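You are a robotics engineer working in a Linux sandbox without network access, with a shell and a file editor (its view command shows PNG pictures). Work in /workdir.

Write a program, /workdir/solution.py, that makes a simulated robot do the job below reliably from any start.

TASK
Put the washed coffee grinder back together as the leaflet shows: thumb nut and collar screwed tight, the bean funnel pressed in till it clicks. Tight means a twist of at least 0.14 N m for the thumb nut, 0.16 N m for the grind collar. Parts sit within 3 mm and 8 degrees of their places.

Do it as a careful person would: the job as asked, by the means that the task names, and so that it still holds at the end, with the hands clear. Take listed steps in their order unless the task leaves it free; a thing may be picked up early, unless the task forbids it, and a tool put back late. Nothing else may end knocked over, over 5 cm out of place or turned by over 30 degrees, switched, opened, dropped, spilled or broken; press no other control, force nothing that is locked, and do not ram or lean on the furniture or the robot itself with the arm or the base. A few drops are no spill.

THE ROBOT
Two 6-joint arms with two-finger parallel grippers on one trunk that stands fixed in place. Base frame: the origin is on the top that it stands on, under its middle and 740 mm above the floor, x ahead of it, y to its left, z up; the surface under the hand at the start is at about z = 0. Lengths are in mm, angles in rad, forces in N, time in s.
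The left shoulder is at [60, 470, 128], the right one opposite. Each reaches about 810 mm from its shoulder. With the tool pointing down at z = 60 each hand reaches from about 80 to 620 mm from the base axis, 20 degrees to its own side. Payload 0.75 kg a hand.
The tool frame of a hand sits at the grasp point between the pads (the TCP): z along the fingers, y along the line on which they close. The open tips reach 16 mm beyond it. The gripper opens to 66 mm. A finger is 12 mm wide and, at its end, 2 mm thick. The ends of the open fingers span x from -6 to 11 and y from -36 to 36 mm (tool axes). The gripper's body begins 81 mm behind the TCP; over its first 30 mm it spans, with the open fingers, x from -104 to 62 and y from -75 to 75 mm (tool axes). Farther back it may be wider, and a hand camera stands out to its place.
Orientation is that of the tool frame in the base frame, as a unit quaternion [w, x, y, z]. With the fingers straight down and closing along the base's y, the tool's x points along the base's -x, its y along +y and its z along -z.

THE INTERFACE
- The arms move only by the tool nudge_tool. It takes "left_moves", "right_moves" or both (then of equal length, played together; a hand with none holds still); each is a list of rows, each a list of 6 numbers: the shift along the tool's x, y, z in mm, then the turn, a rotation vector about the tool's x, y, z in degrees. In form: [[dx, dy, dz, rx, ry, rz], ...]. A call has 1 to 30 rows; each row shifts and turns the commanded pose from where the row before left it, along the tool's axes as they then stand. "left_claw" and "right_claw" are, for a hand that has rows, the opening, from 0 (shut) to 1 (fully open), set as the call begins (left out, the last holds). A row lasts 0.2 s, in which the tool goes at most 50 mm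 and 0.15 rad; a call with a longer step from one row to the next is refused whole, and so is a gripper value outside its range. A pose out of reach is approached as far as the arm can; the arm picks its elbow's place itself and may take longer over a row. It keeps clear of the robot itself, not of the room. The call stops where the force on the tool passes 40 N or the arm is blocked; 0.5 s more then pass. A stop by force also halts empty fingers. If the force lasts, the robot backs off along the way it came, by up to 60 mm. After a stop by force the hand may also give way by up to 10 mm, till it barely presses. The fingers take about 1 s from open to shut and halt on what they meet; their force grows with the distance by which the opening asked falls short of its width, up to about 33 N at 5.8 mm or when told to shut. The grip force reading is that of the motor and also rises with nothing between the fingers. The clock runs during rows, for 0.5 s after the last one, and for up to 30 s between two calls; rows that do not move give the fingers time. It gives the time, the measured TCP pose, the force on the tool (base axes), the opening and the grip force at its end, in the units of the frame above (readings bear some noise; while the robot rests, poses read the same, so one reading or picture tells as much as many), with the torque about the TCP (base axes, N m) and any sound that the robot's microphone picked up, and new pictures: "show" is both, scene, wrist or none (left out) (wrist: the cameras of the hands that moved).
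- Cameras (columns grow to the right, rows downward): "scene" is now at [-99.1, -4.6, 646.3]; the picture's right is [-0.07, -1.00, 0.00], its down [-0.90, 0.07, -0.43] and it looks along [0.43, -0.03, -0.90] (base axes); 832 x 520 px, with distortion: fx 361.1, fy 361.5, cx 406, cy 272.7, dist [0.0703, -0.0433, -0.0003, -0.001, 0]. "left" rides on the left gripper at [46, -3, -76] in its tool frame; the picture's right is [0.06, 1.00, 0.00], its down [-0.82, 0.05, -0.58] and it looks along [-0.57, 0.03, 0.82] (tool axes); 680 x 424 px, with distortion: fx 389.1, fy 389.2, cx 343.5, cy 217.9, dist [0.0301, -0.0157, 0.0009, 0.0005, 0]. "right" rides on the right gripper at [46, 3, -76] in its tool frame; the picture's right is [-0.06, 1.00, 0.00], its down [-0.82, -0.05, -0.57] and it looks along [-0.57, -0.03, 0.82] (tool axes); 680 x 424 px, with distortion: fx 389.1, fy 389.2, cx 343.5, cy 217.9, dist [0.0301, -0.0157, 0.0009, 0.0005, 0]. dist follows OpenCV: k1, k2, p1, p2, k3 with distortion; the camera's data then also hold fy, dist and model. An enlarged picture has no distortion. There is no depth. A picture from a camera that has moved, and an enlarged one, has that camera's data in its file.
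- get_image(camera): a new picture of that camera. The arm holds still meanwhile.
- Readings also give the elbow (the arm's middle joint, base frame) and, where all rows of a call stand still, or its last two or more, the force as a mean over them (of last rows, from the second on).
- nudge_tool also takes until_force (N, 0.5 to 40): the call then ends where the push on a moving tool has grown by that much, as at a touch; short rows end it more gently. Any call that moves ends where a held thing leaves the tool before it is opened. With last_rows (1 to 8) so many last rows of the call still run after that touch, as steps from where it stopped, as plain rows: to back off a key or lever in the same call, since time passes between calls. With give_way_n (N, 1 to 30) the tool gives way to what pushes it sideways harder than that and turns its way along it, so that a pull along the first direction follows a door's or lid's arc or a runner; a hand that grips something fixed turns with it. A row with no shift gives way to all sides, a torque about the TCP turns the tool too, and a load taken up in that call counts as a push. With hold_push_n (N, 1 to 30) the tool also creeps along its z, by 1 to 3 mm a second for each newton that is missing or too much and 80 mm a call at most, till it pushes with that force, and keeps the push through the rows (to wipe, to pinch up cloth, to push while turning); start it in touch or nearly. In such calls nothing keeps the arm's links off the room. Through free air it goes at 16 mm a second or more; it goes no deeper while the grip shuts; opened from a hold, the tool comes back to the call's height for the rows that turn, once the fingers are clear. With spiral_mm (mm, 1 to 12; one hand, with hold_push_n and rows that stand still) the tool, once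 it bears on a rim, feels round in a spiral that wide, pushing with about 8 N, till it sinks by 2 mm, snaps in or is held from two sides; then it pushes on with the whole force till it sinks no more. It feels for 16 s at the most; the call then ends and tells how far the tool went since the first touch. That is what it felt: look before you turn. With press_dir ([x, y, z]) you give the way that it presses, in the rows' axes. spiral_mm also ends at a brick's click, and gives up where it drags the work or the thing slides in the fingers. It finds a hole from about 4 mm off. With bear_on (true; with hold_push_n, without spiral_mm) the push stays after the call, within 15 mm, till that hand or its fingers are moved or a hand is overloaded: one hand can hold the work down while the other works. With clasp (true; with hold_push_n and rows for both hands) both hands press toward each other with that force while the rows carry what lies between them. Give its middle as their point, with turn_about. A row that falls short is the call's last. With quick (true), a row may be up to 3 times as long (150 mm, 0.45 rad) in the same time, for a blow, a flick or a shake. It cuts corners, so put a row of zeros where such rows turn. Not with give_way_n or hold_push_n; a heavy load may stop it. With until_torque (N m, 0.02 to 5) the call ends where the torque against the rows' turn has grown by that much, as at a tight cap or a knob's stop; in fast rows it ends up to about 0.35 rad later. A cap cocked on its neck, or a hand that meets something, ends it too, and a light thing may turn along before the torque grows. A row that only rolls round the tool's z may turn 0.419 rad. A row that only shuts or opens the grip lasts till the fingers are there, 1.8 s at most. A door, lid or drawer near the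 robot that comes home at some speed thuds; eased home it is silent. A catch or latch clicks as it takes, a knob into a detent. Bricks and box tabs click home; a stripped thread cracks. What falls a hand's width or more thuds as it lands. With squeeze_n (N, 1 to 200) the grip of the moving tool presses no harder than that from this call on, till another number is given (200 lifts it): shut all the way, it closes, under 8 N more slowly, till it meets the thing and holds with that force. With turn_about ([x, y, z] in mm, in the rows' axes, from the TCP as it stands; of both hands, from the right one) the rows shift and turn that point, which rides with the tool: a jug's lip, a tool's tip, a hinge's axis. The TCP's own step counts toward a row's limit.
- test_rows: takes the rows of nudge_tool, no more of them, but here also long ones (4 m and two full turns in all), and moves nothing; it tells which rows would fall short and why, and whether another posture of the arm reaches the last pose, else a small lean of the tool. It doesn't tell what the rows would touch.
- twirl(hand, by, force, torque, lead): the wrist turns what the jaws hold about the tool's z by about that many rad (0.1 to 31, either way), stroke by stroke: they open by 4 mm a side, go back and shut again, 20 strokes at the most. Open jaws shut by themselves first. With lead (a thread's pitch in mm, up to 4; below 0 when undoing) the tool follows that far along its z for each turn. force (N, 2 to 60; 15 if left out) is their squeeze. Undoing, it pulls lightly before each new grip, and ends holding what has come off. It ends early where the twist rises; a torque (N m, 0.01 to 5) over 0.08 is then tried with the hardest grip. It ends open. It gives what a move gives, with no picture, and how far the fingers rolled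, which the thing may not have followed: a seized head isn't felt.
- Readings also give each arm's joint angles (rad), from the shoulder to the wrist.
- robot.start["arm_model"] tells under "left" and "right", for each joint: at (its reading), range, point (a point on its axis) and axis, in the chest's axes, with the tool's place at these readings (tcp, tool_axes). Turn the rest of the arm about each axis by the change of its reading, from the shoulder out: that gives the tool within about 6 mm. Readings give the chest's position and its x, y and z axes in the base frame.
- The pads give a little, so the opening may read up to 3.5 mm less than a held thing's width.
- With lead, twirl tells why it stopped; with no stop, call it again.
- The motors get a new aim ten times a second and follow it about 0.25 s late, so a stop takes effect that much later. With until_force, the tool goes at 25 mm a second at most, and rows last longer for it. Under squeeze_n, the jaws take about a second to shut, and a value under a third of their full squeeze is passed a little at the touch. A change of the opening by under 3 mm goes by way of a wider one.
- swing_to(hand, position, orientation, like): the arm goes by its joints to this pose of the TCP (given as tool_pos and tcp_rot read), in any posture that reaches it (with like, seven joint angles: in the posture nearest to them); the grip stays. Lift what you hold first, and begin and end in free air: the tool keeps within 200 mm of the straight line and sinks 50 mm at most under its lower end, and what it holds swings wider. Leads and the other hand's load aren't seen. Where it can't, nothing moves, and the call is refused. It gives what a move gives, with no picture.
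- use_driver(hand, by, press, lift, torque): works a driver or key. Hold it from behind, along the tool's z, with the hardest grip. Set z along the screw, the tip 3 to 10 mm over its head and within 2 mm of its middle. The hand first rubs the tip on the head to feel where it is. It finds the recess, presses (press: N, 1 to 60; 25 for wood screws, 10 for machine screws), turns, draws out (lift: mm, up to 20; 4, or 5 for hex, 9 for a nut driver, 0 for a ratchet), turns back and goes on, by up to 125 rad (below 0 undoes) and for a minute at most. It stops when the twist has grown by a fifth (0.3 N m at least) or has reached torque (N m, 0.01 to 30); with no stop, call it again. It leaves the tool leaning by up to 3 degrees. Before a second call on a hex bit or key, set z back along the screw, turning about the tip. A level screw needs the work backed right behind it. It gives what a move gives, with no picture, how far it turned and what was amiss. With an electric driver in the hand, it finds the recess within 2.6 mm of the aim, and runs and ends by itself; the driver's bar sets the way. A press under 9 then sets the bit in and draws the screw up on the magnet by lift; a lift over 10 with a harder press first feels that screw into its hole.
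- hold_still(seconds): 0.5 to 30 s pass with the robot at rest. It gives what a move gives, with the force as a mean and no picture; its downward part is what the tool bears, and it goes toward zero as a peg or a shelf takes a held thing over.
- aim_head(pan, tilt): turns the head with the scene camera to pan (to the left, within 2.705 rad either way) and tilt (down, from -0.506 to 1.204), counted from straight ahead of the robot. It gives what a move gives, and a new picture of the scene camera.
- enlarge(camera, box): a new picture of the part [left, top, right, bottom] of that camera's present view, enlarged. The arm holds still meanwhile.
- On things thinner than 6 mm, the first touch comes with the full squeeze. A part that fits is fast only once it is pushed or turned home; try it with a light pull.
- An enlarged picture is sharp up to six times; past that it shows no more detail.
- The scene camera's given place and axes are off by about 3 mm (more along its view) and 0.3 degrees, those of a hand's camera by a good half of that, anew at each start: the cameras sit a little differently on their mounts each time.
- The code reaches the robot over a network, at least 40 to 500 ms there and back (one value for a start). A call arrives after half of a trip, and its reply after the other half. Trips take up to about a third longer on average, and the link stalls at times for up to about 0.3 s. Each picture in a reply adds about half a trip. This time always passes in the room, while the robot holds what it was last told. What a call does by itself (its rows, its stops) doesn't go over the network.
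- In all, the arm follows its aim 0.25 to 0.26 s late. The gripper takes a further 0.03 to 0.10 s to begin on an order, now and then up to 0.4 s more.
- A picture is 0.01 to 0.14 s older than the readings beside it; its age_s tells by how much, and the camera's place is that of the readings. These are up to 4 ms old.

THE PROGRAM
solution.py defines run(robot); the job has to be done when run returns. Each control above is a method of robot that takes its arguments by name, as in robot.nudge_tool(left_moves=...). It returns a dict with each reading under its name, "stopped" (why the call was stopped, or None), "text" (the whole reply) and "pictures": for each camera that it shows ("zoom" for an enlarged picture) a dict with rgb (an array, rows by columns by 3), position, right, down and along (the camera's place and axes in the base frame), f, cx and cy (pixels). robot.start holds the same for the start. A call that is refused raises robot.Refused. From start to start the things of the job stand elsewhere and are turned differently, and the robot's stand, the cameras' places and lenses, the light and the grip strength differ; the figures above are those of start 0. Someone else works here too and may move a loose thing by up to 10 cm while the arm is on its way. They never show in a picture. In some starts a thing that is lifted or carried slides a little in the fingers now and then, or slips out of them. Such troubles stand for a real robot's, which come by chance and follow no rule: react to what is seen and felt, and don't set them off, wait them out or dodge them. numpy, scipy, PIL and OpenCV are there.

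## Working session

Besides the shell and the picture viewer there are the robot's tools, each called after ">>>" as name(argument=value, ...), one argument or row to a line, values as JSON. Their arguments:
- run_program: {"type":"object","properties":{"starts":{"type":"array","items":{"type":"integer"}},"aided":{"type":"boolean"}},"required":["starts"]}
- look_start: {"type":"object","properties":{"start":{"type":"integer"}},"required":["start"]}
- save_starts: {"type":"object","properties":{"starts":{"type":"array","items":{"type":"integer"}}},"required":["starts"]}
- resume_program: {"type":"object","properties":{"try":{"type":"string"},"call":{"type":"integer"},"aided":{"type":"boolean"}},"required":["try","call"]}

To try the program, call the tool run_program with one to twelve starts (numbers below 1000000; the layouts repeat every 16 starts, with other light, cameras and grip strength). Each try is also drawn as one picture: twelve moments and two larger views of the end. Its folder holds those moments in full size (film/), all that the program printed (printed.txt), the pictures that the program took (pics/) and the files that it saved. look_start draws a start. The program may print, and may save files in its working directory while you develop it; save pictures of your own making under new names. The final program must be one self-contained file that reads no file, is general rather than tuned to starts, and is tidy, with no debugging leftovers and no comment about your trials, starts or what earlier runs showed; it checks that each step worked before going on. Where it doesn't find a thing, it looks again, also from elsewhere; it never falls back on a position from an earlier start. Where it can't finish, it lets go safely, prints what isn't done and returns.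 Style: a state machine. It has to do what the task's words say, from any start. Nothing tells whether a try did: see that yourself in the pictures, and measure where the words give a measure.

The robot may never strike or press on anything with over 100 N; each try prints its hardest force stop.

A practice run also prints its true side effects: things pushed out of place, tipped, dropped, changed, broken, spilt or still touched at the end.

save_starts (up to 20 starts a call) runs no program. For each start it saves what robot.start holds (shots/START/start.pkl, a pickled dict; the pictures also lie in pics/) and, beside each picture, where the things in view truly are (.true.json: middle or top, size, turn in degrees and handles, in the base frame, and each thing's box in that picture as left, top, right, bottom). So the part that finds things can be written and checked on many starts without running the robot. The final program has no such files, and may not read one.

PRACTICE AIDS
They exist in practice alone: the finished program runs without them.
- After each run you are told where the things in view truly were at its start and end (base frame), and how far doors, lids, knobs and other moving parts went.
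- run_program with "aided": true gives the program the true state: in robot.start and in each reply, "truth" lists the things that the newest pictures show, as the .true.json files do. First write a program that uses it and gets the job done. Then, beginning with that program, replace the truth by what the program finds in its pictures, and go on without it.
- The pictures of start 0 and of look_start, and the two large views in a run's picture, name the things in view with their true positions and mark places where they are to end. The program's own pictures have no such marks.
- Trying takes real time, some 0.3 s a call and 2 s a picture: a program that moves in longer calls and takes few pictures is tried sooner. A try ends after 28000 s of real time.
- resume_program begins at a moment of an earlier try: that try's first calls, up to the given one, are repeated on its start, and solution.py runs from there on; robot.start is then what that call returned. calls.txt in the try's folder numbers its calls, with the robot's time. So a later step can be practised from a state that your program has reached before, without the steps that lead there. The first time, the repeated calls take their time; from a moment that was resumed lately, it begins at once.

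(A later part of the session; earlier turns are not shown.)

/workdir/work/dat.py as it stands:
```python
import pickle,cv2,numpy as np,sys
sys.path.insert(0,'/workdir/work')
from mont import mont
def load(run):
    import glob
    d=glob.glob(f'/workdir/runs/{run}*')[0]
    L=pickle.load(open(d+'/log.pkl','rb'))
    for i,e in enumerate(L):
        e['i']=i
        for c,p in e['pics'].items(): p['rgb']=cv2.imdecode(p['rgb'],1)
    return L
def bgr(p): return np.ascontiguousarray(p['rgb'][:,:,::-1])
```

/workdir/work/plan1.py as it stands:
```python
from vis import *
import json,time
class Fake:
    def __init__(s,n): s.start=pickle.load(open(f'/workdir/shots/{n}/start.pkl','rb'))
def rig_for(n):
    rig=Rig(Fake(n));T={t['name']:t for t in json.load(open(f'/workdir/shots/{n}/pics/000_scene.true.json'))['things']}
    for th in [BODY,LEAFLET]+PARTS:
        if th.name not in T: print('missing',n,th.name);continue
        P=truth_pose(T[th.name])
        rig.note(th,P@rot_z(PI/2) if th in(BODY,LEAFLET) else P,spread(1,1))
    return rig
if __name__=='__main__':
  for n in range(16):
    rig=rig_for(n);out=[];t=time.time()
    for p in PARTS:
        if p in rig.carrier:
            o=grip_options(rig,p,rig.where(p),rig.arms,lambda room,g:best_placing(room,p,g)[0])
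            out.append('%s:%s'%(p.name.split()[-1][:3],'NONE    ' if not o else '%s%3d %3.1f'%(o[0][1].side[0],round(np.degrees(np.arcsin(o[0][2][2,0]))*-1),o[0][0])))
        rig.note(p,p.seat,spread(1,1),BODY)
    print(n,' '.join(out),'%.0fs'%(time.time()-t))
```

```bash
cd /workdir && cat src/g_rig.py src/h_plan.py
```

```text
# ---------------------------------------------------------------- moving and looking

STILL = [0.0] * 6
HAND_BOXES = [((-32, 32), (-75, 75), (-104, -80)), ((-106, -58), (-23, 23), (-140, -90)),
              ((-62, 25), (-28, 28), (-215, -100)), ((34, 62), (-12, 12), (-102, -72))]
LEVEL = np.array([1, 1, 0.0]), np.array([0, 0, 1.0])


class Trouble(Exception):
    """A step did not go as planned."""


def rod(a, b, radius):
    """A square bar from a to b."""
    side = unit(np.cross(b - a, (0.01, 0.02, 1)))
    up = unit(np.cross(side, b - a))
    corners = np.array([side + up, side - up, -side - up, up - side]) * radius
    return Block(a + corners, b + corners, drawn=False)


class Rig:
    """The robot, and the belief about where its hands and the things truly are."""

    def __init__(self, robot):
        self.robot, self.reply = robot, robot.start
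        self.arms = [Arm(side, robot.start) for side in ("left", "right")]
        self.belief = Belief()
        self.carrier = {}
        self.heard = ""
        self.head = View(robot.start["pictures"]["scene"]).pose
        self.belief.put("scene", np.eye(4), spread([2.5, 2.5, 4], 0.35))
        for arm in self.arms:
            place = arm.jacobian(np.array([1, 0.2, 1.2, 0, 1.6, 0]))[:3] / 7
            self.belief.put(arm.side, np.zeros(6), inv(np.diag(OFFSET_SPREAD ** -2) + place.T @ place))
            mount = inv(arm.forward(arm.joints)) @ View(robot.start["pictures"][arm.side]).pose
            self.belief.put((arm.side, "camera"), mount, spread(2.0, 0.22))

    def call(self, control, **arguments):
        reply = getattr(self.robot, control)(**arguments)
        if "left_tool_pos" in reply:
            self.reply = reply
            self.heard += "".join(str(v) + ";" for k, v in reply.items() if "sound" in k)
            for arm in self.arms:
                before = arm.joints
                arm.read(reply)
                self.belief.loosen(arm.side, np.diag(OFFSET_DRIFT ** 2) * norm(arm.joints - before))
        return reply

    # Poses in the room, as believed.

    def tool(self, arm, q=None):
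        return arm.forward((arm.joints if q is None else q) + self.belief[arm.side])

    def joints_for(self, arm, tool):
        return arm.inverse(tool) - self.belief[arm.side]

    def where(self, thing):
        carrier = self.carrier[thing]
        if carrier is None:
            return self.belief[thing]
        return (self.tool(carrier) if isinstance(carrier, Arm) else self.where(carrier)) @ self.belief[thing]

    def note(self, thing, at, cov, carrier=None):
        self.carrier[thing] = carrier
        self.belief.put(thing, at, cov)

    def hand_over(self, thing, carrier, cov):
        """From now on a thing moves with an arm, with another thing, or (None) not at all."""
        def measure():
            if carrier is None:
                return self.where(thing)
            return inv(self.tool(carrier) if isinstance(carrier, Arm) else self.where(carrier)) @ self.where(thing)

        self.belief.derive(thing, measure, cov)
        self.carrier[thing] = carrier

    def held(self, arm):
        return next((thing for thing, carrier in self.carrier.items() if carrier is arm), None)

    # Moving.

    def drive(self, arm, path, pace=45, free=True, **options):
        """Plays a path of joint angles; False if the robot stopped or fell short of it."""
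        start = arm.joints
        rows = arm.rows(arm.lead(path), pace) + [STILL] * (2 if "show" in options else 1)
        while rows:
            now, rows = rows[:30], rows[30:]
            given = {k: v for k, v in options.items() if k != "show" or not rows}
            reply = self.call("nudge_tool", **{arm.side + "_moves": now}, **given)
            if reply["stopped"] or any("out of reach" in key for key in reply):
                arm.aim, arm.slid = arm.joints, arm.joints + arm.sag
                return False
        if free:
            trust = np.clip(0.35 + 2 * np.abs(arm.joints - start).max(), 0, 0.8)
            arm.sag = arm.sag + trust * (arm.slid - arm.joints - arm.sag)
        return True

    def straight(self, arm, goal, start=None):
        """Joint angles along the straight line of the tool to a pose."""
        start = self.tool(arm) if start is None else start
        step = to_twist(inv(start) @ goal)
        count = int(max(norm(step[:3]) / 12, norm(step[3:]) / 0.1)) + 1
        shares = np.r_[min(0.5, 1.5 / (norm(step[:3]) + 1e-6)), np.arange(1, count + 1) / count]
        return [self.joints_for(arm, start @ from_twist(step * share)) for share in shares]

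    def slide(self, arm, goal, pace=12, **options):
        return self.drive(arm, self.straight(arm, goal), pace, **options)

    def settle(self, arm, goal, point=(0, 0, 0), level=0.5, height=1.2, tries=5, pace=12):
        """Moves until a point of the tool is where the pose `goal` has it."""
        for attempt in range(tries + 1):
            miss = apply(self.tool(arm), point) - apply(goal, point)
            turn = norm(to_twist(inv(goal) @ self.tool(arm))[3:])
            if norm(miss[:2]) < level and abs(miss[2]) < height and turn < 0.8 * DEG:
                break
            if attempt < tries and not self.slide(arm, goal, pace):
                raise Trouble("the arm was stopped")
        return norm(miss[:2])

    def set_gap(self, arm, gap, squeeze=200):
        self.call("nudge_tool", squeeze_n=squeeze, **{
            arm.side + "_moves": [STILL], arm.side + "_claw": float(np.clip(gap / FULL_GAP, 0, 1))})

    # Looking.

    def hand_view(self, arm):
        picture = self.call("nudge_tool", show="wrist", **{arm.side + "_moves": [STILL]})["pictures"][arm.side]
        view, q = View(picture), arm.joints
        view.camera = lambda: self.tool(arm, q) @ self.belief[arm.side, "camera"]
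        view.cover = lambda: Group((finger_cover(arm.gap), self.tool(arm, q)))
        self.belief.loosen(arm.side, np.eye(6) * 3e-4 ** 2)
        return view

    def scene_view(self, window=None):
        if window is None:
            picture = self.call("get_image", camera="scene")["pictures"]["scene"]
        else:
            picture = self.call("enlarge", camera="scene", box=window)["pictures"]["zoom"]
        view, head = View(picture), self.head
        local = inv(head) @ view.pose
        view.camera = lambda: head @ self.belief["scene"] @ local
        view.cover = lambda: Group(*[self.arm_cover(arm) for arm in self.arms])
        return view

    def arm_cover(self, arm):
        elbow, tool = arm.links(arm.joints + self.belief[arm.side])
        hand = Group(finger_cover(arm.gap), *[box(*b, drawn=False) for b in HAND_BOXES])
        return Group((hand, tool), rod(arm.shoulder, elbow, 45),
                     rod(elbow, apply(tool, (0, 0, -HAND_LENGTH)), 40),
                     (Group(post(105, 0, 25), post(70, 0, 130)), shift(*arm.shoulder[:2], 0)))

    def prepare(self, view, without=()):
        """Puts a view where it is believed to be, with all that may hide things in it."""
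        view.pose = view.camera()
        view.blockers = [view.cover()] + [Group((thing.shape, self.where(thing)))
                                          for thing in self.carrier if thing not in without]

    def fit(self, view, shape, place, slack=0.0, turns=(0,)):
        """Fits a shape near the pose that `place` gives."""
        def measure():
            return inv(view.camera()) @ place()

        cov = self.belief.scatter(measure) + spread(0.15, 0.1) + slack
        fit = search([view], shape, place(), cov, turns=turns)
        fit.learn = lambda: self.belief.learn(measure, inv(view.pose) @ fit.pose, cov, fit.cov)
        return fit

    def match(self, view, shape, place, least):
        """Fits a shape, and learns from it if it is there."""
        fit = self.fit(view, shape, place)
        if fit.holds(least):
            fit.learn()
        return fit.holds(least)

    def locate(self, view, thing, least=0.4):
        self.prepare(view, [thing])
        return self.match(view, thing.shape, lambda: self.where(thing), least)

    def follow(self, view, thing, play, least=0.4):
        """Like locate, for a thing that may have moved by as much as the covariance `play`."""
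        self.prepare(view, [thing])
        near, far = (self.fit(view, thing.shape, lambda: self.where(thing), slack) for slack in (0.0, play))
        if far.holds(least) and far.support > near.support + 0.05:
            self.belief.loosen(thing, play)
            near = far
        if near.holds(least):
            near.learn()
        return near.holds(least)

    def check_camera(self, arm, view):
        """Learns from the empty fingers how the camera sits on the hand."""
        view.pose, view.blockers = view.camera(), []
        return self.match(view, make_fingers(arm.gap), lambda: self.tool(arm), 0.45)


# ---------------------------------------------------------------- choosing grips and ways

FINGERTIP = np.array([(-1.3, 0, 15.5), (8.6, 0, 15.5)])
FINGER = np.array([[(-1.3, 0, 15.5), (8.6, 0, 15.5), (8.6, 2, 15.5), (-1.3, 2, 15.5)],
                   [(-15.3, 3.6, -25), (16.5, 4.3, -25), (16.7, 19.2, -25), (-15.3, 19.2, -25)],
                   [(-30, 5, -62), (30, 5, -62), (30, 29, -62), (-30, 29, -62)]])
PAD, ROLL_PAD = (3.6, 0, 11), (1.5, 0, 11)
LEANS = np.array([0, 8, 16, 24, 32, 40, 48, -10, -20, -30, -40]) * DEG
STROKE = 1.5
TURNS = np.arange(24) * PI / 12
POLE = Group(post(55, 0, 35), rod(np.zeros(3), np.array([-130.0, 0, 600]), 28))


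def grid_points(xs, ys, zs, pitch=22):
    axes = [np.linspace(a, b, int((b - a) / pitch) + 2) for a, b in (xs, ys, zs)]
    return np.stack(np.meshgrid(*axes), -1).reshape(-1, 3)


HAND_POINTS = np.vstack([grid_points(*b, pitch) for b, pitch in zip(HAND_BOXES, (22, 26, 45, 30))])


def hand_points(gap, above=15.5):
    """Points all over a hand with its fingers `gap` apart, from `above` on its z upward."""
    finger = np.vstack([np.linspace(a, b, 5).reshape(-1, 3) for a, b in zip(FINGER, FINGER[1:])])
    finger = finger[finger[:, 2] <= above] + (0, gap / 2, 0)
    return np.vstack([HAND_POINTS, finger, finger * (1, -1, 1)])


def part_points(part):
    rim = part.radius * np.c_[np.cos(TURNS[::2]), np.sin(TURNS[::2]), np.zeros(12)]
    return np.vstack([rim, rim + (0, 0, part.height), rim / 2])


class Grip:
    """The tool's pose in a part's frame; it leans about the line on which the fingers close."""

    def __init__(self, part, hold, turn, lean):
        self.width, self.tips, side = hold[:3]
        self.lean, self.kind = lean, (hold, lean)
        self.opening = min(FULL_GAP, self.width + 2 * part.spare)
        self.rise = part.height - self.tips + 10
        tool = downward(turn, lean)
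        spot = apply(rot_z(turn), (0, side, 0)) - apply(tool, ROLL_PAD if part.torque else PAD)
        self.pose = shift(spot[0], spot[1], self.tips - apply(tool, FINGERTIP)[:, 2].min()) @ tool
        self.cost = 2.5 * lean ** 2 + 0.5 * (lean < 0)


def all_grips(part):
    return [Grip(part, hold, turn, lean) for hold in part.holds for lean in LEANS
            for turn in (hold[3:] or TURNS)]


def raised(at, by):
    return shift(0, 0, by) @ at


class Room:
    """What an arm has to keep clear of."""

    def __init__(self, rig, arm, without=()):
        self.rig, self.arm = rig, arm
        self.solids = [(thing.hull, inv(rig.where(thing)), thing.radius)
                       for thing, carrier in rig.carrier.items()
                       if thing not in without and not isinstance(carrier, Arm)]
        base = Group(post(105, 0, 25), post(75, 0, 150))
        self.solids += [(POLE, np.eye(4), 170), (base, shift(*-arm.shoulder[:2], 0), 110)]
        self.wall = max(620, *[rig.where(t)[0, 3] + min(t.radius, 100) + 20 for t in rig.carrier])

    def clearance(self, tools, points, floor=0.0):
        """The least distance of points that ride on the tool, over some of its poses."""
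        points = np.vstack([apply(tool, points) for tool in tools])
        least = min(60.0, self.wall - points[:, 0].max(), points[:, 2].min() - floor)
        for hull, back, radius in self.solids:
            local = apply(back, points)
            local = local[np.hypot(local[:, 0], local[:, 1]) < radius + least]
            if len(local):
                least = min(least, hull.distance(local).min())
        return least

    def strain(self, tools):
        """How awkward the worst of some tool poses is for the arm; infinite out of reach."""
        worst = 0.0
        for tool in tools:
            q = self.rig.joints_for(self.arm, tool)
            wrist = apply(tool, (0, 0, -HAND_LENGTH)) - self.arm.shoulder
            if not in_range(q) or norm(wrist[:2]) < 140:
                return np.inf
            edge = np.minimum(q - JOINT_LOW, JOINT_HIGH - q).clip(None, 0.3) / 0.3
            worst = max(worst, 0.5 * q[3] ** 2 + 0.04 * q[5] ** 2 + ((1 - edge) ** 2).sum())
        return worst

    def cost(self, tools, points, wanted=25):
        strain = self.strain(tools)
        if strain == np.inf:
            return strain
        room = self.clearance(tools, points, floor=-wanted)
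        return strain + 3 * max(0, 1 - room / wanted) ** 2 if room > 3 else np.inf

    def way_to(self, goal, points):
        """Joint angles to pass on the way to `goal`, well clear of everything; None if none."""
        rig, arm, start = self.rig, self.arm, self.arm.joints

        def clear(a, b):
            count = int(np.abs(b - a) @ [500, 500, 400, 250, 250, 100] / 22) + 2
            return self.clearance([rig.tool(arm, q) for q in np.linspace(a, b, count)], points)

        ends = [min(30, clear(q, q) - 2) for q in (start, goal)]
        if clear(start, goal) >= min(ends):
            return [goal]
        rng, best = np.random.default_rng(0), (-np.inf, None)
        for attempt in range(120):
            bold = 0.15 + attempt / 150
            vias = [start + share * (goal - start) + bold * rng.normal([0, -0.7, 0.1, 0, 0.2, 0],
                                                                       [0.3, 0.5, 0.7, 0, 0.5, 0])
                    for share in sorted(rng.uniform([0, 0.5], [0.5, 1]))]
            if not all(in_range(q) and self.strain([rig.tool(arm, q)]) < np.inf for q in vias):
                continue
            room = np.inf
            for a, b, need in zip([start, *vias], [*vias, goal], (ends[0], 30, ends[1])):
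                room = min(room, clear(a, b) - need)
                if room < best[0]:
                    break
            if room > best[0]:
                best = room, [*vias, goal]
            if room >= 0:
                break
        return best[1] if best[0] > -min(12, min(ends) / 2) else None


def take_cost(room, grip, at):
    return room.cost([at @ grip.pose, raised(at @ grip.pose, grip.rise)], hand_points(grip.opening))


def take_options(rig, part, at):
    """Ways to take a part that stands at a pose, cheapest first: (cost, arm, grip)."""
    rooms, grips = [Room(rig, arm, [part]) for arm in rig.arms], all_grips(part)
    options = [(take_cost(room, grip, at) + grip.cost, room.arm, grip) for room in rooms for grip in grips]
    return cheapest(options)


def cheapest(options):
    return sorted((option for option in options if option[0] < np.inf), key=lambda option: option[0])


def seat_options(room, part, grip_pose, width):
    """Ways to hold a part over its seat, cheapest first: (cost, the part's turn)."""
    body, options = room.rig.where(BODY), []
    points = hand_points(min(FULL_GAP, width + 8), above=-20)
    for turn in np.arange(0, 2 * PI - 0.01, part.period) if part.period else TURNS:
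        seats = [part.seat_at(z, turn) for z in (part.release, part.approach)]
        if part.torque:
            seats += [part.seat_at(part.entry, turn - back) for back in (STROKE / 2, STROKE)]
        options.append((room.cost([body @ seat @ grip_pose for seat in seats], points, wanted=15), turn))
    return cheapest(options)


def rest_options(room, grip, spot):
    """Ways to hold a part on a spot of the table, cheapest first: (cost, the part's pose)."""
    facing = room.arm.heading(spot[:3, 3]) - np.arctan2(-grip.pose[0, 1], grip.pose[1, 1])
    poses = [spot @ rot_z(facing + turn) for turn in np.arange(-3, 4) * PI / 6]
    return cheapest((take_cost(room, grip, at), at) for at in poses)


class Planner:
    """Chooses how one part gets to its seat: at once, or by way of a handier spot."""

    def __init__(self, rig, part):
        self.rig, self.part = rig, part
        self.rooms = {arm: Room(rig, arm, [part]) for arm in rig.arms}
        self.seatings = {}

    def seat_cost(self, arm, grip):
        key = arm, grip.kind, self.part.period and round(yaw_of(grip.pose @ rot_x(PI)) % self.part.period, 2)
        if key not in self.seatings:
            options = seat_options(self.rooms[arm], self.part, grip.pose, grip.width)
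            self.seatings[key] = options[0][0] if options else np.inf
        return self.seatings[key]

    def direct(self, at):
        return cheapest((cost + self.seat_cost(arm, grip), arm, grip, None)
                        for cost, arm, grip in take_options(self.rig, self.part, at))

    def free_spots(self):
        room, points = self.rooms[self.rig.arms[0]], part_points(self.part)
        spots = [shift(x, y, 0) for x in range(110, 480, 40) for y in range(-280, 281, 40)]
        return [spot for spot in spots if room.clearance([spot], points, floor=-60) > 32]

    def relays(self, at):
        takes = {}
        for take in take_options(self.rig, self.part, at):
            takes.setdefault((take[1], take[2].kind), take)
        _, placer, last = cheapest((self.seat_cost(arm, grip) + grip.cost, arm, grip)
                                   for arm in self.rig.arms for grip in all_grips(self.part))[0]
        legs, keyed = [], self.part.period == 2 * PI
        for spot in self.free_spots():
            for second, _ in rest_options(self.rooms[placer], last, spot)[:1]:
                firsts = ([(cost + more, arm, grip, rest)
                           for more, rest in rest_options(self.rooms[arm], grip, spot)[:7 if keyed else 1]]
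                          for cost, arm, grip in takes.values())
                legs += [(leg[0] + second, leg) for leg in next(filter(None, firsts), [])]
        return cheapest((then[0] + first / 2, arm, grip, rest)
                        for _, (first, arm, grip, rest) in cheapest(legs)[:40 if keyed else 6]
                        for then in self.direct(rest)[:1])

    def options(self, relay_cost):
        """All the ways, cheapest first: (cost, arm, grip, resting pose or None)."""
        at = self.rig.where(self.part)
        options = self.direct(at)
        if not options or options[0][0] > relay_cost:
            options += [(cost + relay_cost, *rest) for cost, *rest in self.relays(at)]
        return cheapest(options)
```

```bash
cd /workdir && cat src/j_job.py work/dev.py work/x4.py
```

```text
# ---------------------------------------------------------------- the job

def standing(sideways, turn=0.0):
    """Covariance of the pose of something that stands flat."""
    return spread([sideways, sideways, 0.1], np.array([0.05, 0.05, turn + 0.01]))


class Job:
    """The state machine: every state is a method that returns the next one."""

    def __init__(self, robot):
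        self.rig = Rig(robot)
        self.todo = list(PARTS)
        self.arm = self.grip = self.rest = None
        self.turn, self.tries = 0.0, 0

    @property
    def part(self):
        return self.todo[0]

    def run(self):
        state = self.survey
        while state:
            state = state()

    # Ways through the room.

    def within_reach(self, arm, tool):
        """The pose drawn toward the shoulder as far as the arm needs it to be."""
        inward = unit((arm.shoulder - tool[:3, 3]) * (1, 1, 0))
        for step in range(0, 200, 10):
            pulled = shift(*(inward * step)) @ tool
            if in_range(self.rig.joints_for(arm, pulled)):
                return pulled
        raise Trouble("a pose is out of reach")

    def travel(self, arm, tool):
        rig, load = self.rig, self.rig.held(arm)
        points = hand_points(arm.gap)
        if load:
            points = np.vstack([points, apply(rig.belief[load], part_points(load))])
        way = Room(rig, arm).way_to(rig.joints_for(arm, tool), points)
        if way is None:
            raise Trouble("there is no clear way")
        if not rig.drive(arm, way):
            raise Trouble("the arm was stopped on its way")

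    def park(self, arm):
        tool = shift(*arm.shoulder[:2], 0) @ shift(200, -50 * arm.sign, 300) @ downward(-0.2 * arm.sign)
        if norm(self.rig.tool(arm)[:3, 3] - tool[:3, 3]) > 40:
            self.travel(arm, tool)

    def use(self, arm):
        for other in self.rig.arms:
            if other is not arm:
                self.park(other)
        self.arm = arm

    # States.

    def calibrate(self):
        """Each hand looks at its fingers and at the grinder, to learn where it truly is."""
        rig = self.rig
        for arm in rig.arms:
            self.use(arm)
            shaft = apply(rig.where(BODY), (SHAFT_X, 0, 260))
            for swing, back in ((0.0, 130), (0.7 * arm.sign, 100)):
                facing = arm.heading(shaft) - swing
                self.travel(arm, self.within_reach(arm, shift(*shaft) @ rot_z(facing) @ shift(-back, 0, 0)
                                                   @ downward(0)))
                view = rig.hand_view(arm)
                rig.check_camera(arm, view)
                if not rig.locate(view, BODY):
                    raise Trouble("the grinder is not where it was seen")
                rig.set_gap(arm, 36)
        return self.choose

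    def choose(self):
        if not self.todo:
            return self.finish
        options = Planner(self.rig, self.part).options(1.2)
        if not options:
            raise Trouble("no hand can take the " + self.part.name)
        _, arm, self.grip, self.rest = options[0]
        self.use(arm)
        self.tries = 0
        return self.approach

    def grasp_pose(self, rise=0.0):
        return raised(self.rig.where(self.part) @ self.grip.pose, rise)

    def approach(self):
        rig, arm, part, grip = self.rig, self.arm, self.part, self.grip
        rig.set_gap(arm, grip.opening)
        self.travel(arm, self.within_reach(arm, self.grasp_pose(105 - grip.tips)))
        view = rig.hand_view(arm)
        rig.check_camera(arm, view)
        if not rig.locate(view, part):
            raise Trouble("the " + part.name + " is not where it was seen")
        return self.take

    def take(self):
        rig, arm, part, grip = self.rig, self.arm, self.part, self.grip
        self.travel(arm, self.grasp_pose(grip.rise))
        if not rig.locate(rig.hand_view(arm), part):
            raise Trouble("the " + part.name + " is not where it was seen")
        spot = inv(grip.pose)[:3, 3]
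        rig.settle(arm, self.grasp_pose(grip.rise - 3), PAD, level=1.2, height=3)
        rig.settle(arm, self.grasp_pose(), PAD, level=1.2, height=0.9)
        rig.set_gap(arm, 0, part.squeeze)
        if not self.gripping():
            raise Trouble("the fingers did not close on the " + part.name)
        rig.hand_over(part, arm, spread([1, 0.7, 0.7], [1, 1.5, 2 if part.period else 0.01], grip.pose))
        rig.belief.values[part] = shift(0, spot[1] - rig.belief[part][1, 3], 0) @ rig.belief[part]
        rig.slide(arm, self.within_reach(arm, raised(rig.tool(arm), 30)), pace=15)
        self.look_in_hand()
        return self.carry if self.rest is None else self.set_down

    def set_down(self):
        rig, arm, part = self.rig, self.arm, self.part
        self.travel(arm, self.within_reach(arm, raised(self.rest @ inv(rig.belief[part]), 30)))
        self.look_in_hand()
        rig.settle(arm, raised(self.rest @ inv(rig.belief[part]), 5), level=3, height=2)
        rig.slide(arm, raised(self.rest @ inv(rig.belief[part]), -1.5), pace=4, free=False)
        rig.set_gap(arm, self.grip.opening)
        at = rig.where(part)
        rig.note(part, shift(at[0, 3], at[1, 3], 0) @ rot_z(yaw_of(at)), standing(2, 3 if part.period else 0))
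        rig.slide(arm, self.within_reach(arm, raised(rig.tool(arm), self.grip.rise + 15)))
        if not rig.locate(rig.hand_view(arm), part):
            raise Trouble("the " + part.name + " does not stand where it was put")
        return self.choose

    def look_in_hand(self):
        """Checks that the part is still held, and how it now lies between the fingers."""
        rig, arm, part = self.rig, self.arm, self.part
        view = rig.hand_view(arm)
        pads = inv(rig.belief[part]) @ shift(*PAD)
        rig.belief.loosen(part, spread([0.3, 0.1, 0.3], [0.2, 0.5, 0.2], pads))
        play = spread([3, 0.5, 3], [1.5, 8, 1.5], pads) + spread(0, [0, 0, 3 if part.period else 0])
        if not (self.gripping() and rig.follow(view, part, play, 0.25)):
            raise Trouble("the " + part.name + " is not in the hand")
        return view

    def gripping(self):
        return -4.5 < self.arm.gap - self.grip.width < 2.5

    def seat_pose(self, height, x=0.0, y=0.0):
        """The tool's pose that has the held part over its seat at a height, shifted by x and y."""
        rig, part = self.rig, self.part
        return rig.where(BODY) @ shift(x, y, 0) @ part.seat_at(height, self.turn) @ inv(rig.belief[part])

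    def offset(self):
        """Where the part is from its seat: x, y, and its height in the grinder's frame."""
        at = inv(self.rig.where(BODY)) @ self.rig.where(self.part)
        return at[:3, 3] - self.part.seat[:3, 3] * (1, 1, 0)

    def carry(self):
        rig, arm, part = self.rig, self.arm, self.part
        options = seat_options(Room(rig, arm, [part]), part, inv(rig.belief[part]), self.grip.width)
        if not options:
            raise Trouble("the " + part.name + " cannot be put in as it is held")
        self.turn = options[0][1]
        self.travel(arm, self.seat_pose(part.approach, part.standoff))
        return self.align

    def sight(self):
        view = self.look_in_hand()
        if not self.rig.locate(view, BODY, 0.3):
            raise Trouble("the grinder is not where it was seen")

    def align(self):
        rig, arm, part = self.rig, self.arm, self.part
        self.sight()
        foot = rig.belief[part][:3, 3]
        rig.settle(arm, self.seat_pose(part.entry + 9, part.standoff), foot, level=2, height=3, tries=2, pace=8)
        self.sight()
        rig.settle(arm, self.seat_pose(part.entry + 5), rig.belief[part][:3, 3], level=0.6, height=2.5, tries=8)
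        return self.insert

    def lower(self, lowest):
        """Lowers the held part toward a height, rocking it where it catches; False if it stays stuck."""
        rig, arm = self.rig, self.arm
        height, stalls = self.offset()[2], 0
        while height > lowest + (2.5 if stalls else 1):
            if stalls > 3:
                return False
            goal = max(lowest - 1 - stalls, height - 7)
            if stalls:
                ring = [(0.7 + 0.8 * stalls) * np.array([np.cos(a), np.sin(a)]) for a in np.arange(12) * PI / 3]
                path = [rig.joints_for(arm, self.seat_pose(goal, *aside)) for aside in ring + [(0, 0)]]
            else:
                path = rig.straight(arm, self.seat_pose(goal))
            if not rig.drive(arm, path, pace=4, free=False):
                raise Trouble("the arm was stopped")
            before, height = height, self.offset()[2]
            stalls = 0 if before - height > 2.5 else stalls + 1
        return True

    def insert(self):
        part = self.part
        if not self.lower(part.release):
            return self.blocked
        return self.start_thread if part.torque else self.let_go

    def blocked(self):
        rig, arm, part = self.rig, self.arm, self.part
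        self.tries += 1
        if self.tries > 3:
            raise Trouble("the " + part.name + " does not go in")
        rig.slide(arm, raised(rig.tool(arm), part.entry + 8 - self.offset()[2]), pace=4)
        rig.belief.loosen(part, spread(1.5, [3, 3, 3 if part.period else 0]))
        return self.align

    def sweep(self, step):
        """Joint angles that swing the hand about the screwed part, for as far as it can go."""
        rig, arm, grip = self.rig, self.arm, self.grip
        room, at, path = Room(rig, arm, [self.part]), rig.where(self.part), [arm.joints]
        points = hand_points(min(FULL_GAP, grip.width + 10), above=-20)
        turn = yaw_of(inv(at) @ rig.tool(arm) @ inv(grip.pose))
        while True:
            tool = at @ rot_z(turn + step * len(path)) @ grip.pose
            q = rig.joints_for(arm, tool)
            if abs(q[5] - path[-1][5]) > 1 or not in_range(q) or room.clearance([tool], points) < 9:
                return path[1:]
            path.append(q)

    def start_thread(self):
        rig, part = self.rig, self.part
        rig.note(part, part.seat_at(self.offset()[2] - 1), spread([0.2, 0.2, 1.5], [0.5, 0.5, 0.01]), BODY)
        return self.screw

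    def screw(self):
        """Turns the part down its thread by one stroke."""
        rig, arm, part = self.rig, self.arm, self.part
        path = self.sweep(-0.11)
        if path and not rig.drive(arm, path, free=False, until_torque=part.torque + 0.06):
            return self.tighten
        return self.regrip

    def regrip(self):
        rig, arm, part = self.rig, self.arm, self.part
        rig.set_gap(arm, self.grip.width + 12)
        path = self.sweep(0.11)
        if not path or not rig.drive(arm, path):
            raise Trouble("the hand cannot turn back")
        turn = yaw_of(inv(rig.where(part)) @ rig.tool(arm) @ inv(self.grip.pose))
        view = rig.hand_view(arm)
        rig.belief.loosen(part, spread([0.05, 0.05, 0.7], [0.1, 0.1, 0]))
        rig.locate(view, BODY, 0.3)
        rig.locate(view, part, 0.3)
        rig.settle(arm, rig.where(part) @ rot_z(turn) @ self.grip.pose, PAD, level=0.8, height=1.5, tries=3)
        rig.set_gap(arm, 0)
        return self.screw

    def tighten(self):
        return self.let_go

    def let_go(self):
        rig, arm, part = self.rig, self.arm, self.part
        rig.set_gap(arm, self.grip.width + 7)
        top = inv(rig.where(BODY)) @ rig.where(part)
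        rig.note(part, part.seat @ rot_z(self.turn), spread([0.6, 0.6, 3], [2, 2, 3 if part.period else 0]), BODY)
        rig.slide(arm, self.within_reach(arm, raised(rig.tool(arm), self.grip.rise + 5)), pace=8)
        return self.check

    def check(self):
        rig, arm, part = self.rig, self.arm, self.part
        view = rig.hand_view(arm)
        rig.locate(view, BODY, 0.3)
        rig.locate(view, part, 0.3)
        self.todo.pop(0)
        return self.choose

    def finish(self):
        for arm in self.rig.arms:
            self.park(arm)


def run(robot):
    Job(robot).run()


# ================= DEV HARNESS =================
import pickle, traceback, functools
np.set_printoptions(precision=2,suppress=True,linewidth=200)
def tw(T):
    v=to_twist(T);return np.r_[v[:3],v[3:]/DEG]
def truth_pose(t):
    return shift(t['centre'][0],t['centre'][1],t['foot_top_z'][0])@rot_z((t['yaw']+90*(t['name'] in('leaflet','grinder body')))*DEG)
class Spy:
    def __init__(s,robot):
        s.robot=robot;s.start=robot.start;s.Refused=robot.Refused;s.log=[];s.truth={};s.n=0;s.t=0;s.keep('start',{},s.start)
    def keep(s,name,k,r):
        s.seen=[t['name'] for t in r.get('truth',[])]
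        for t in r.get('truth',[]): s.truth[t['name']]=t
        s.t=r.get('time',s.t)
        e={a:b for a,b in r.items() if a not in('pictures','text')}
        e['pictures']={c:{a:(b if a!='rgb' else int(np.asarray(b).sum())) for a,b in p.items()} for c,p in r.get('pictures',{}).items()}
        s.log.append((name,k,e))
        odd={a:b for a,b in r.items() if not a.startswith(('left_','right_','chest','head')) and 'allow a turn' not in a and a!='taken' and a not in('pictures','text','time','truth','arm_model') and (a!='stopped' or b)}
        if odd: print('   #%d %s !!'%(s.n,name),{a:b for a,b in odd.items() if not a.startswith('stopped in')})
    def __getattr__(s,name):
        def f(**k):
            s.n+=1
            try: r=getattr(s.robot,name)(**k)
            except s.Refused as e: s.log.append((name,k,str(e)));print('   #%d REFUSED'%s.n,e);raise
            s.keep(name,k,r);return r
        return f
SPY=None
def say(*a): print('#%d %.0fs'%(SPY.n,SPY.t),*a)
_fit=Rig.fit
def fit_(s,view,shape,place,slack=0.,**k):
    guess=place();cov=s.belief.scatter(lambda:inv(view.camera())@place())+spread(.15,.1)+slack
    fit=_fit(s,view,shape,place,slack,**k)
    name=next((t.name for t in s.carrier if t.shape is shape),'fingers')
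    d=tw(inv(guess)@fit.pose)
    if not(name=='fingers' and fit.support>.6): say('   fit',name,'wide' if np.any(slack) else '','%.2f n%d s%.0f'%(fit.support,fit.count,fit.surprise),np.round(d,1))
    SPY.log.append(('fit',dict(n=SPY.n,name=name,sum=int(view.rgb.sum()),cam=view.pose,guess=guess,cov=cov,wide=bool(np.any(slack)),pose=fit.pose,support=fit.support,
        things={t.name:s.where(t) for t in s.carrier},held=[t.name for t,c in s.carrier.items() if isinstance(c,Arm)],tools={a.side:(s.tool(a),a.gap) for a in s.arms},truth=dict(SPY.truth),seen=SPY.seen),None))
    return fit
Rig.fit=fit_
def traced(cls,name,after):
    f=getattr(cls,name)
    @functools.wraps(f)
    def g(s,*a,**k):
        r=f(s,*a,**k);after(s,r,*a,**k);return r
    setattr(cls,name,g)
traced(Rig,'set_gap',lambda s,r,arm,gap,*a,**k:say('   gap',round(gap,1),'->',arm.gap,s.reply[arm.side+'_gripper_force']))
JOB=None
def tell(j,part):
    t=SPY.truth.get(part.name);b=SPY.truth.get('grinder body')
    if t and b and part.name in SPY.seen: say('   TRUTH',part.name,np.array(t['centre'][:2])-b['centre'][:2]-part.seat[:2,3],t['foot_top_z'],'yaw',t['yaw'],'tilt',t['tilt'])
def survey_truth(j):
    rig=j.rig
    rig.scene_view()
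    def take():
        for th in [BODY,LEAFLET]+PARTS:
            if th.name not in SPY.truth: continue
            P=truth_pose(SPY.truth[th.name])
            if th in PARTS and P[2,3]>8:
                rig.note(th,inv(rig.where(BODY))@P,spread(.6,[1,1,.1]),BODY)
                if th in j.todo: j.todo.remove(th)
            else: rig.note(th,P,standing(2,2 if th in(BODY,LEAFLET) or th.period else 0))
    take()
    for arm in rig.arms: j.park(arm)
    rig.call('aim_head',pan=0.,tilt=.97);rig.head=View(rig.reply['pictures']['scene']).pose
    take()
    j.todo=[p for p in j.todo if p in rig.carrier and not set(p.name.replace('funnel lid','lid').split())&set(SKIP)]
    return j.calibrate
SKIP=[]
def job_run(j):
    state=j.survey
    while state:
        if state.__name__=='approach': say('=====',j.part.name,j.arm.side,'lean',round(j.grip.lean/DEG),'rest',None if j.rest is None else j.rest[:2,3])
        else: say('--',state.__name__)
        part=j.todo[0] if j.todo else None
        name=state.__name__
        try: state=state()
        except Trouble as e:
            say('TROUBLE',e);j.nt=getattr(j,'nt',0)+1
            if j.nt>4 or 'RECOVER' not in globals(): raise
            state=RECOVER(j);continue
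        if name=='calibrate':
            for a in j.rig.arms: say(a.side,'dq',j.rig.belief[a.side]*1e3,'cam',tw(j.rig.belief[a.side,'camera']))
        if name=='align': say('   aligned',j.offset())
        if name=='check': say('   seated',j.rig.belief[part][:3,3]-part.seat[:3,3]*(1,1,0),'tilt %.1f'%(tilt_of(j.rig.belief[part])/DEG));tell(j,part)
def run(robot):
    global SPY,JOB
    SPY=Spy(robot);JOB=Job(SPY)
    try: job_run(JOB)
    except Exception: print(traceback.format_exc()[-1500:])
    if type(robot).__name__!='Replay': pickle.dump(SPY.log,open('log.pkl','wb'))

_drive=Rig.drive
DRIVES=[]
def drive(s,arm,path,pace=45,free=True,**o):
    q0,sag=arm.joints,arm.sag
    o.pop('tell',0);r=_drive(s,arm,path,pace,free,**o)
    SPY.log.append(('drive',dict(side=arm.side,q0=q0,goal=path[-1],aim=arm.aim,sag=sag,q=arm.joints,free=free,ok=r,held=getattr(s.held(arm),'name',None)),None))
    if not free and s.held(arm): say('   push',len(path),JOB.offset(),'F',s.reply[arm.side+'_ft_force'],'gap',arm.gap)
    return r
Rig.drive=drive
PLAN={9:'cup chute wheel cone nut',5:'cup chute',10:'cup chute wheel cone nut ring',2:'cup chute wheel cone',11:'cup chute wheel cone nut',4:'cup chute wheel cone',15:'cup chute wheel cone nut collar',7:'cup chute wheel cone nut'}
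def survey(j):
    SKIP.extend(PLAN.get(layout(),'').split())
    return survey_truth(j)
Job.survey=survey
def RECOVER(j):
    rig,arm,part=j.rig,j.arm,j.part
    if rig.held(arm) and j.gripping() and rig.where(part)[2,3]>40: raise Trouble('still held')
    rig.set_gap(arm,66);rig.slide(arm,j.within_reach(arm,raised(rig.tool(arm),60)));rig.carrier.pop(part);j.park(arm)
    rig.scene_view();t=SPY.truth[part.name];say('refound',t['centre'],t['tilt'],t['foot_top_z'])
    if t['tilt']>10: raise Trouble('tipped')
    rig.note(part,truth_pose(t),standing(2,2 if part.period else 0))
    return j.choose
def mom(j):
    rig,arm=j.rig,j.arm
    return 'M',rig.reply[arm.side+'_moment'],'F',rig.reply[arm.side+'_ft_force'],'lag',np.round((arm.aim-arm.joints)*1e3),'gap',arm.gap
_screw=Job.screw
def screw(j):
    tell(j,j.part);q=j.arm.joints;j.ns=getattr(j,'ns',0)+1
    if j.ns>24: return j.let_go
    r=_screw(j);say('   stroke %.2f'%(j.arm.joints[5]-q[5]),j.offset(),*mom(j));return r
Job.screw=screw
def tighten(j):
    rig,arm,part=j.rig,j.arm,j.part
    rig.hand_view(arm);tell(j,part);say(*mom(j))
    t=SPY.truth[part.name]['foot_top_z'][0]
    if part is NUT and t>187.5:
        say('false stop');return j.regrip
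    full=j.sweep(-.04)
    for k in range(min(len(full),3 if layout() in(5,9,11) else 8)):
        rig.drive(arm,[full[k]],free=False,show='wrist');tell(j,part);say('   more',k,'roll %.3f'%arm.joints[5],*mom(j))
    j.ns=0
    return j.let_go
Job.tighten=tighten
_blocked=Job.blocked
def blocked(j):
    rig,arm=j.rig,j.arm
    say('BLOCKED',j.offset());j.sight();tell(j,j.part);say(j.offset())
    if j.part is COLLAR: return j.start_thread
    if j.part in(FUNNEL,GUARD,LID): return j.let_go
    return _blocked(j)
Job.blocked=blocked
_insert=Job.insert
def insert(j):
    rig,arm,part=j.rig,j.arm,j.part
    if part is NUT:
        if j.lower(193): return j.start_thread
    if part in(COLLAR,FUNNEL,GUARD,LID):
        goal=h=j.offset()[2]
        while h-goal<(16 if part is FUNNEL else 7):
            goal=min(goal-3,h-5);rig.slide(arm,j.seat_pose(goal),pace=3,free=False);h=j.offset()[2]
        return j.blocked
    return _insert(j)
Job.insert=insert
_check=Job.check
def check(j):
    part=j.part;r=_check(j);t=SPY.truth[part.name]
    if part is COLLAR:
        dz=t['foot_top_z'][0]-167
        for p in(SEAL,FUNNEL,GUARD,LID):
            p.seat=raised(p.seat,dz);p.entry+=dz;p.release+=dz;p.approach+=dz
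    return r
Job.check=check
```

```bash
cd /workdir && cat work/lay.py work/vis.py work/plan2.py work/mont.py; ls runs shots shots/0 shots/0/pics; nproc; free -g
```

```text
LAYOUTS={0: {'dosing cup': (71, 110), 'grounds chute': (210, 274), 'sweeper wheel': (120, -42), 'cone burr': (430, 129), 'ring burr': (529, -30), 'silicone seal': (293, 287), 'finger guard': (167, -240), 'funnel lid': (367, -463), 'thumb nut': (106, 323), 'grind collar': (424, 274), 'bean funnel': (398, -214), 'grinder body': (325, -10), 'leaflet': (588, 276)}, 1: {'dosing cup': (197, -231), 'grounds chute': (526, 22), 'sweeper wheel': (252, 242), 'cone burr': (197, -142), 'ring burr': (242, 426), 'silicone seal': (256, 344), 'finger guard': (508, -133), 'funnel lid': (490, -345), 'thumb nut': (338, 321), 'grind collar': (412, 170), 'bean funnel': (343, -158), 'grinder body': (325, 40), 'leaflet': (588, 320)}, 2: {'dosing cup': (124, -65), 'grounds chute': (207, 467), 'sweeper wheel': (51, 272), 'cone burr': (425, 255), 'ring burr': (316, 248), 'silicone seal': (411, 386), 'finger guard': (241, -254), 'funnel lid': (471, -316), 'thumb nut': (148, 205), 'grind collar': (151, 79), 'bean funnel': (378, -82), 'grinder body': (325, 90), 'leaflet': (573, 402)}, 3: {'dosing cup': (339, -276), 'grounds chute': (297, 204), 'sweeper wheel': (64, 300), 'cone burr': (115, 201), 'ring burr': (403, 85), 'silicone seal': (218, 411), 'finger guard': (203, -315), 'funnel lid': (196, -144), 'thumb nut': (248, 330), 'grind collar': (323, 301), 'bean funnel': (424, -127), 'grinder body': (225, 40), 'leaflet': (499, 340)}, 4: {'dosing cup': (454, -151), 'grounds chute': (459, 175), 'sweeper wheel': (495, 292), 'cone burr': (175, 322), 'ring burr': (213, 128), 'silicone seal': (275, 384), 'finger guard': (248, -295), 'funnel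 lid': (366, -338), 'thumb nut': (144, 219), 'grind collar': (346, 279), 'bean funnel': (327, -127), 'grinder body': (375, 40)}, 5: {'dosing cup': (237, -198), 'grounds chute': (62, 93), 'sweeper wheel': (386, 349), 'cone burr': (231, 163), 'ring burr': (273, 360), 'silicone seal': (264, 436), 'finger guard': (167, -294), 'funnel lid': (413, -288), 'thumb nut': (136, 358), 'grind collar': (289, 241), 'bean funnel': (358, -116), 'grinder body': (275, 40), 'leaflet': (533, 333)}, 6: {'dosing cup': (209, -197), 'grounds chute': (321, 90), 'sweeper wheel': (213, -13), 'cone burr': (474, 263), 'ring burr': (454, 333), 'silicone seal': (328, 206), 'finger guard': (570, -214), 'funnel lid': (447, -482), 'thumb nut': (175, 252), 'grind collar': (425, 74), 'bean funnel': (338, -289), 'grinder body': (375, -60)}, 7: {'dosing cup': (345, -242), 'grounds chute': (473, 176), 'sweeper wheel': (494, 303), 'cone burr': (365, 178), 'ring burr': (347, 86), 'silicone seal': (269, 332), 'finger guard': (200, -274), 'funnel lid': (330, -505), 'thumb nut': (395, 237), 'grind collar': (134, 64), 'bean funnel': (485, -269), 'grinder body': (375, -60)}, 8: {'dosing cup': (613, -140), 'grounds chute': (417, 69), 'sweeper wheel': (460, 210), 'cone burr': (189, 60), 'ring burr': (234, 220), 'silicone seal': (373, 353), 'finger guard': (207, -270), 'funnel lid': (470, -462), 'thumb nut': (179, -27), 'grind collar': (307, 74), 'bean funnel': (441, -273), 'grinder body': (375, -60), 'leaflet': (625, 140)}, 9: {'dosing cup': (195, -129), 'grounds chute': (181, 281), 'sweeper wheel': (346, 352), 'cone burr': (195, 390), 'ring burr': (260, 436), 'silicone seal': (272, 235), 'finger guard': (326, -193), 'funnel lid': (467, -346), 'thumb nut': (369, 240), 'grind collar': (434, 360), 'bean funnel': (489, -75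), 'grinder body': (325, 90), 'leaflet': (599, 390)}, 10: {'dosing cup': (268, -103), 'grounds chute': (423, 232), 'sweeper wheel': (437, 387), 'cone burr': (60, 201), 'ring burr': (345, 221), 'silicone seal': (346, 365), 'finger guard': (140, -208), 'funnel lid': (379, -254), 'thumb nut': (230, 320), 'grind collar': (226, 226), 'bean funnel': (562, -165), 'grinder body': (325, 40), 'leaflet': (584, 377)}, 11: {'dosing cup': (182, -301), 'grounds chute': (347, 143), 'sweeper wheel': (393, 76), 'cone burr': (140, 340), 'ring burr': (371, 350), 'silicone seal': (288, 210), 'finger guard': (220, -398), 'funnel lid': (399, -406), 'thumb nut': (20, 141), 'grind collar': (189, 193), 'bean funnel': (465, -225), 'grinder body': (275, -60), 'leaflet': (549, 240)}, 12: {'dosing cup': (107, -126), 'grounds chute': (360, 102), 'sweeper wheel': (142, 58), 'cone burr': (348, 335), 'ring burr': (434, 131), 'silicone seal': (153, 303), 'finger guard': (267, -363), 'funnel lid': (461, -258), 'thumb nut': (282, 184), 'grind collar': (424, 304), 'bean funnel': (236, -213), 'grinder body': (325, -60), 'leaflet': (599, 240)}, 13: {'dosing cup': (277, -315), 'grounds chute': (577, -21), 'sweeper wheel': (138, -47), 'cone burr': (491, 79), 'ring burr': (377, 69), 'silicone seal': (305, 167), 'finger guard': (320, -220), 'funnel lid': (448, -526), 'thumb nut': (503, 276), 'grind collar': (262, 305), 'bean funnel': (474, -293), 'grinder body': (375, -60), 'leaflet': (637, 300)}, 14: {'dosing cup': (170, -68), 'grounds chute': (401, 447), 'sweeper wheel': (442, 168), 'cone burr': (207, 270), 'ring burr': (291, 252), 'silicone seal': (176, 346), 'finger guard': (255, -227), 'funnel lid': (483, -315), 'thumb nut': (285, 184), 'grind collar': (443, 261), 'bean funnel': (535, -135), 'grinder body': (375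, 40)}, 15: {'dosing cup': (153, -165), 'grounds chute': (94, 197), 'sweeper wheel': (278, 327), 'cone burr': (258, 250), 'ring burr': (313, 122), 'silicone seal': (214, 118), 'finger guard': (250, -319), 'funnel lid': (431, -395), 'thumb nut': (87, -62), 'grind collar': (464, -57), 'bean funnel': (440, -203), 'grinder body': (275, -10), 'leaflet': (522, 357)}}
@functools.lru_cache(None)
def layout():
    return max(LAYOUTS,key=lambda i:sum(n in SPY.truth and abs(SPY.truth[n]['centre'][0]-c[0])+abs(SPY.truth[n]['centre'][1]-c[1])<6 for n,c in LAYOUTS[i].items()))
import sys,glob
sys.path.insert(0,'/workdir/work')
from dat import *
_src=''.join(open(f).read() for f in sorted(glob.glob('/workdir/src/[a-z]_*.py')))
exec(compile(_src,'src','exec'))
np.set_printoptions(precision=2,suppress=True,linewidth=200)
def overlay(view,items,scale=1,gap=7,txt=None):
    im=np.ascontiguousarray(view.rgb[:,:,::-1])
    im=(255*(im/255.)**0.65).astype(np.uint8)
    if scale!=1: im=cv2.resize(im,None,fx=scale,fy=scale,interpolation=cv2.INTER_CUBIC)
    for k,(shape,at) in enumerate(items):
        e=visible_edges(view,shape,at,gap=gap,most=3000)
        if not len(e): continue
        px,_=drawn(view,e,at)
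        for p in (px+0.5)*scale-0.5: cv2.circle(im,(int(p[0]*16),int(p[1]*16)),16,[(0,0,255),(255,0,0),(255,0,255),(0,255,255)][k%4],-1,cv2.LINE_AA,4)
    if txt: cv2.putText(im,txt,(5,22),0,.7,(0,255,255),2)
    return im
def tw(T):
    v=to_twist(T);return np.r_[v[:3],v[3:]/DEG]
def truth_pose(t): return shift(t['centre'][0],t['centre'][1],t['foot_top_z'][0])@rot_z(t['yaw']*DEG)
import json
def pic(path):
    d=json.load(open(path+'.json'));d['rgb']=cv2.imread(path+'.png')[:,:,::-1].copy();return d
from plan1 import *
for n in map(int,sys.argv[1:]):
    rig=rig_for(n);out=[];t=time.time()
    for p in PARTS:
        if p in rig.carrier:
            P=Planner(rig,p);o=P.options(1.2)
            f=lambda o:'%s%d/%.1f'%(o[1].side[0],round(o[2].lean/DEG),o[0])
            out.append(p.name.split()[-1][:3]+':'+('NONE' if not o else f(o[0])+('' if o[0][3] is None else '>'+f(P.direct(o[0][3])[0]))))
        rig.note(p,p.seat,spread(1,1),BODY)
    print(n,' '.join(out),'%.0fs'%(time.time()-t))
import sys,cv2,numpy as np
def mont(files,cols,out,scale=1.0):
    ims=[cv2.imread(f) if isinstance(f,str) else f for f in files]
    h=max(i.shape[0] for i in ims); w=max(i.shape[1] for i in ims)
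    rows=(len(ims)+cols-1)//cols
    M=np.zeros((rows*h,cols*w,3),np.uint8)
    for k,i in enumerate(ims):
        M[(k//cols)*h:(k//cols)*h+i.shape[0],(k%cols)*w:(k%cols)*w+i.shape[1]]=i
    if scale!=1: M=cv2.resize(M,None,fx=scale,fy=scale,interpolation=cv2.INTER_AREA if scale<1 else cv2.INTER_CUBIC)
    cv2.imwrite(out,M)
if __name__=='__main__':
    mont(sys.argv[4:],int(sys.argv[2]),sys.argv[1],float(sys.argv[3]))
runs:
002_start0
003_start5
004_start11
004_start9
005_start5
006_start0
006_start5
007_start1
007_start2
008_start2
008_start5
008_start9
009_start2
009_start5
009_start9
010_start2
010_start5
010_start9
011_start10
011_start11
011_start2
011_start4
011_start5
011_start7
011_start9

shots:
0
1
10
11
12
13
14
15
2
3
4
5
6
7
8
9

shots/0:
pics
start.pkl

shots/0/pics:
000_left.json
000_left.png
000_left.true.json
000_right.json
000_right.png
000_right.true.json
000_scene.json
000_scene.png
000_scene.true.json
2
               total        used        free      shared  buff/cache   available
Mem:               3           0           3           0           0           3
Swap:              0           0           0
```

View /workdir/start0/pics/000_scene.png

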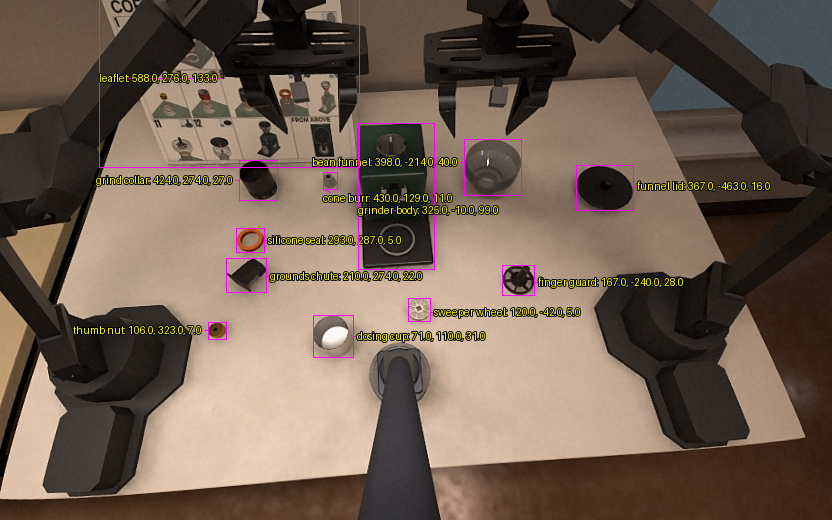

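```bash
cd /workdir && python work/mont.py work/m1.png 4 0.55 $(for i in $(seq 0 15); do echo shots/$i/pics/000_scene.png; done); ls runs/011_start5/pics | head -20; cat runs/011_start5/pics/$(ls runs/011_start5/pics | grep scene.json | tail -1); ls runs/002_start0/pics | head -30
```

```text
000_left.json
000_left.png
000_right.json
000_right.png
000_scene.json
000_scene.png
001_scene.json
001_scene.png
004_scene.json
004_scene.png
006_left.json
006_left.png
010_left.json
010_left.png
015_right.json
015_right.png
019_right.json
019_right.png
025_left.json
025_left.png
{"position": [-88.5, 0.2, 656.9], "right": [0.0017, -1.0, 0.0], "down": [-0.8246, -0.0014, -0.5657], "along": [0.5657, 0.001, -0.8246], "f": 372.4, "cx": 406.0, "cy": 272.7, "fy": 372.7, "dist": [0.0703, -0.0433, -0.0003, -0.001, 0], "model": "radial", "age_s": 0.123}000_left.json
000_left.png
000_right.json
000_right.png
000_scene.json
000_scene.png
004_scene.json
004_scene.png
005_zoom.json
005_zoom.png
006_zoom.json
006_zoom.png
007_zoom.json
007_zoom.png
008_zoom.json
008_zoom.png
009_zoom.json
009_zoom.png
010_scene.json
010_scene.png
011_zoom.json
011_zoom.png
012_zoom.json
012_zoom.png
013_zoom.json
013_zoom.png
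014_zoom.json
014_zoom.png
015_zoom.json
015_zoom.png
```

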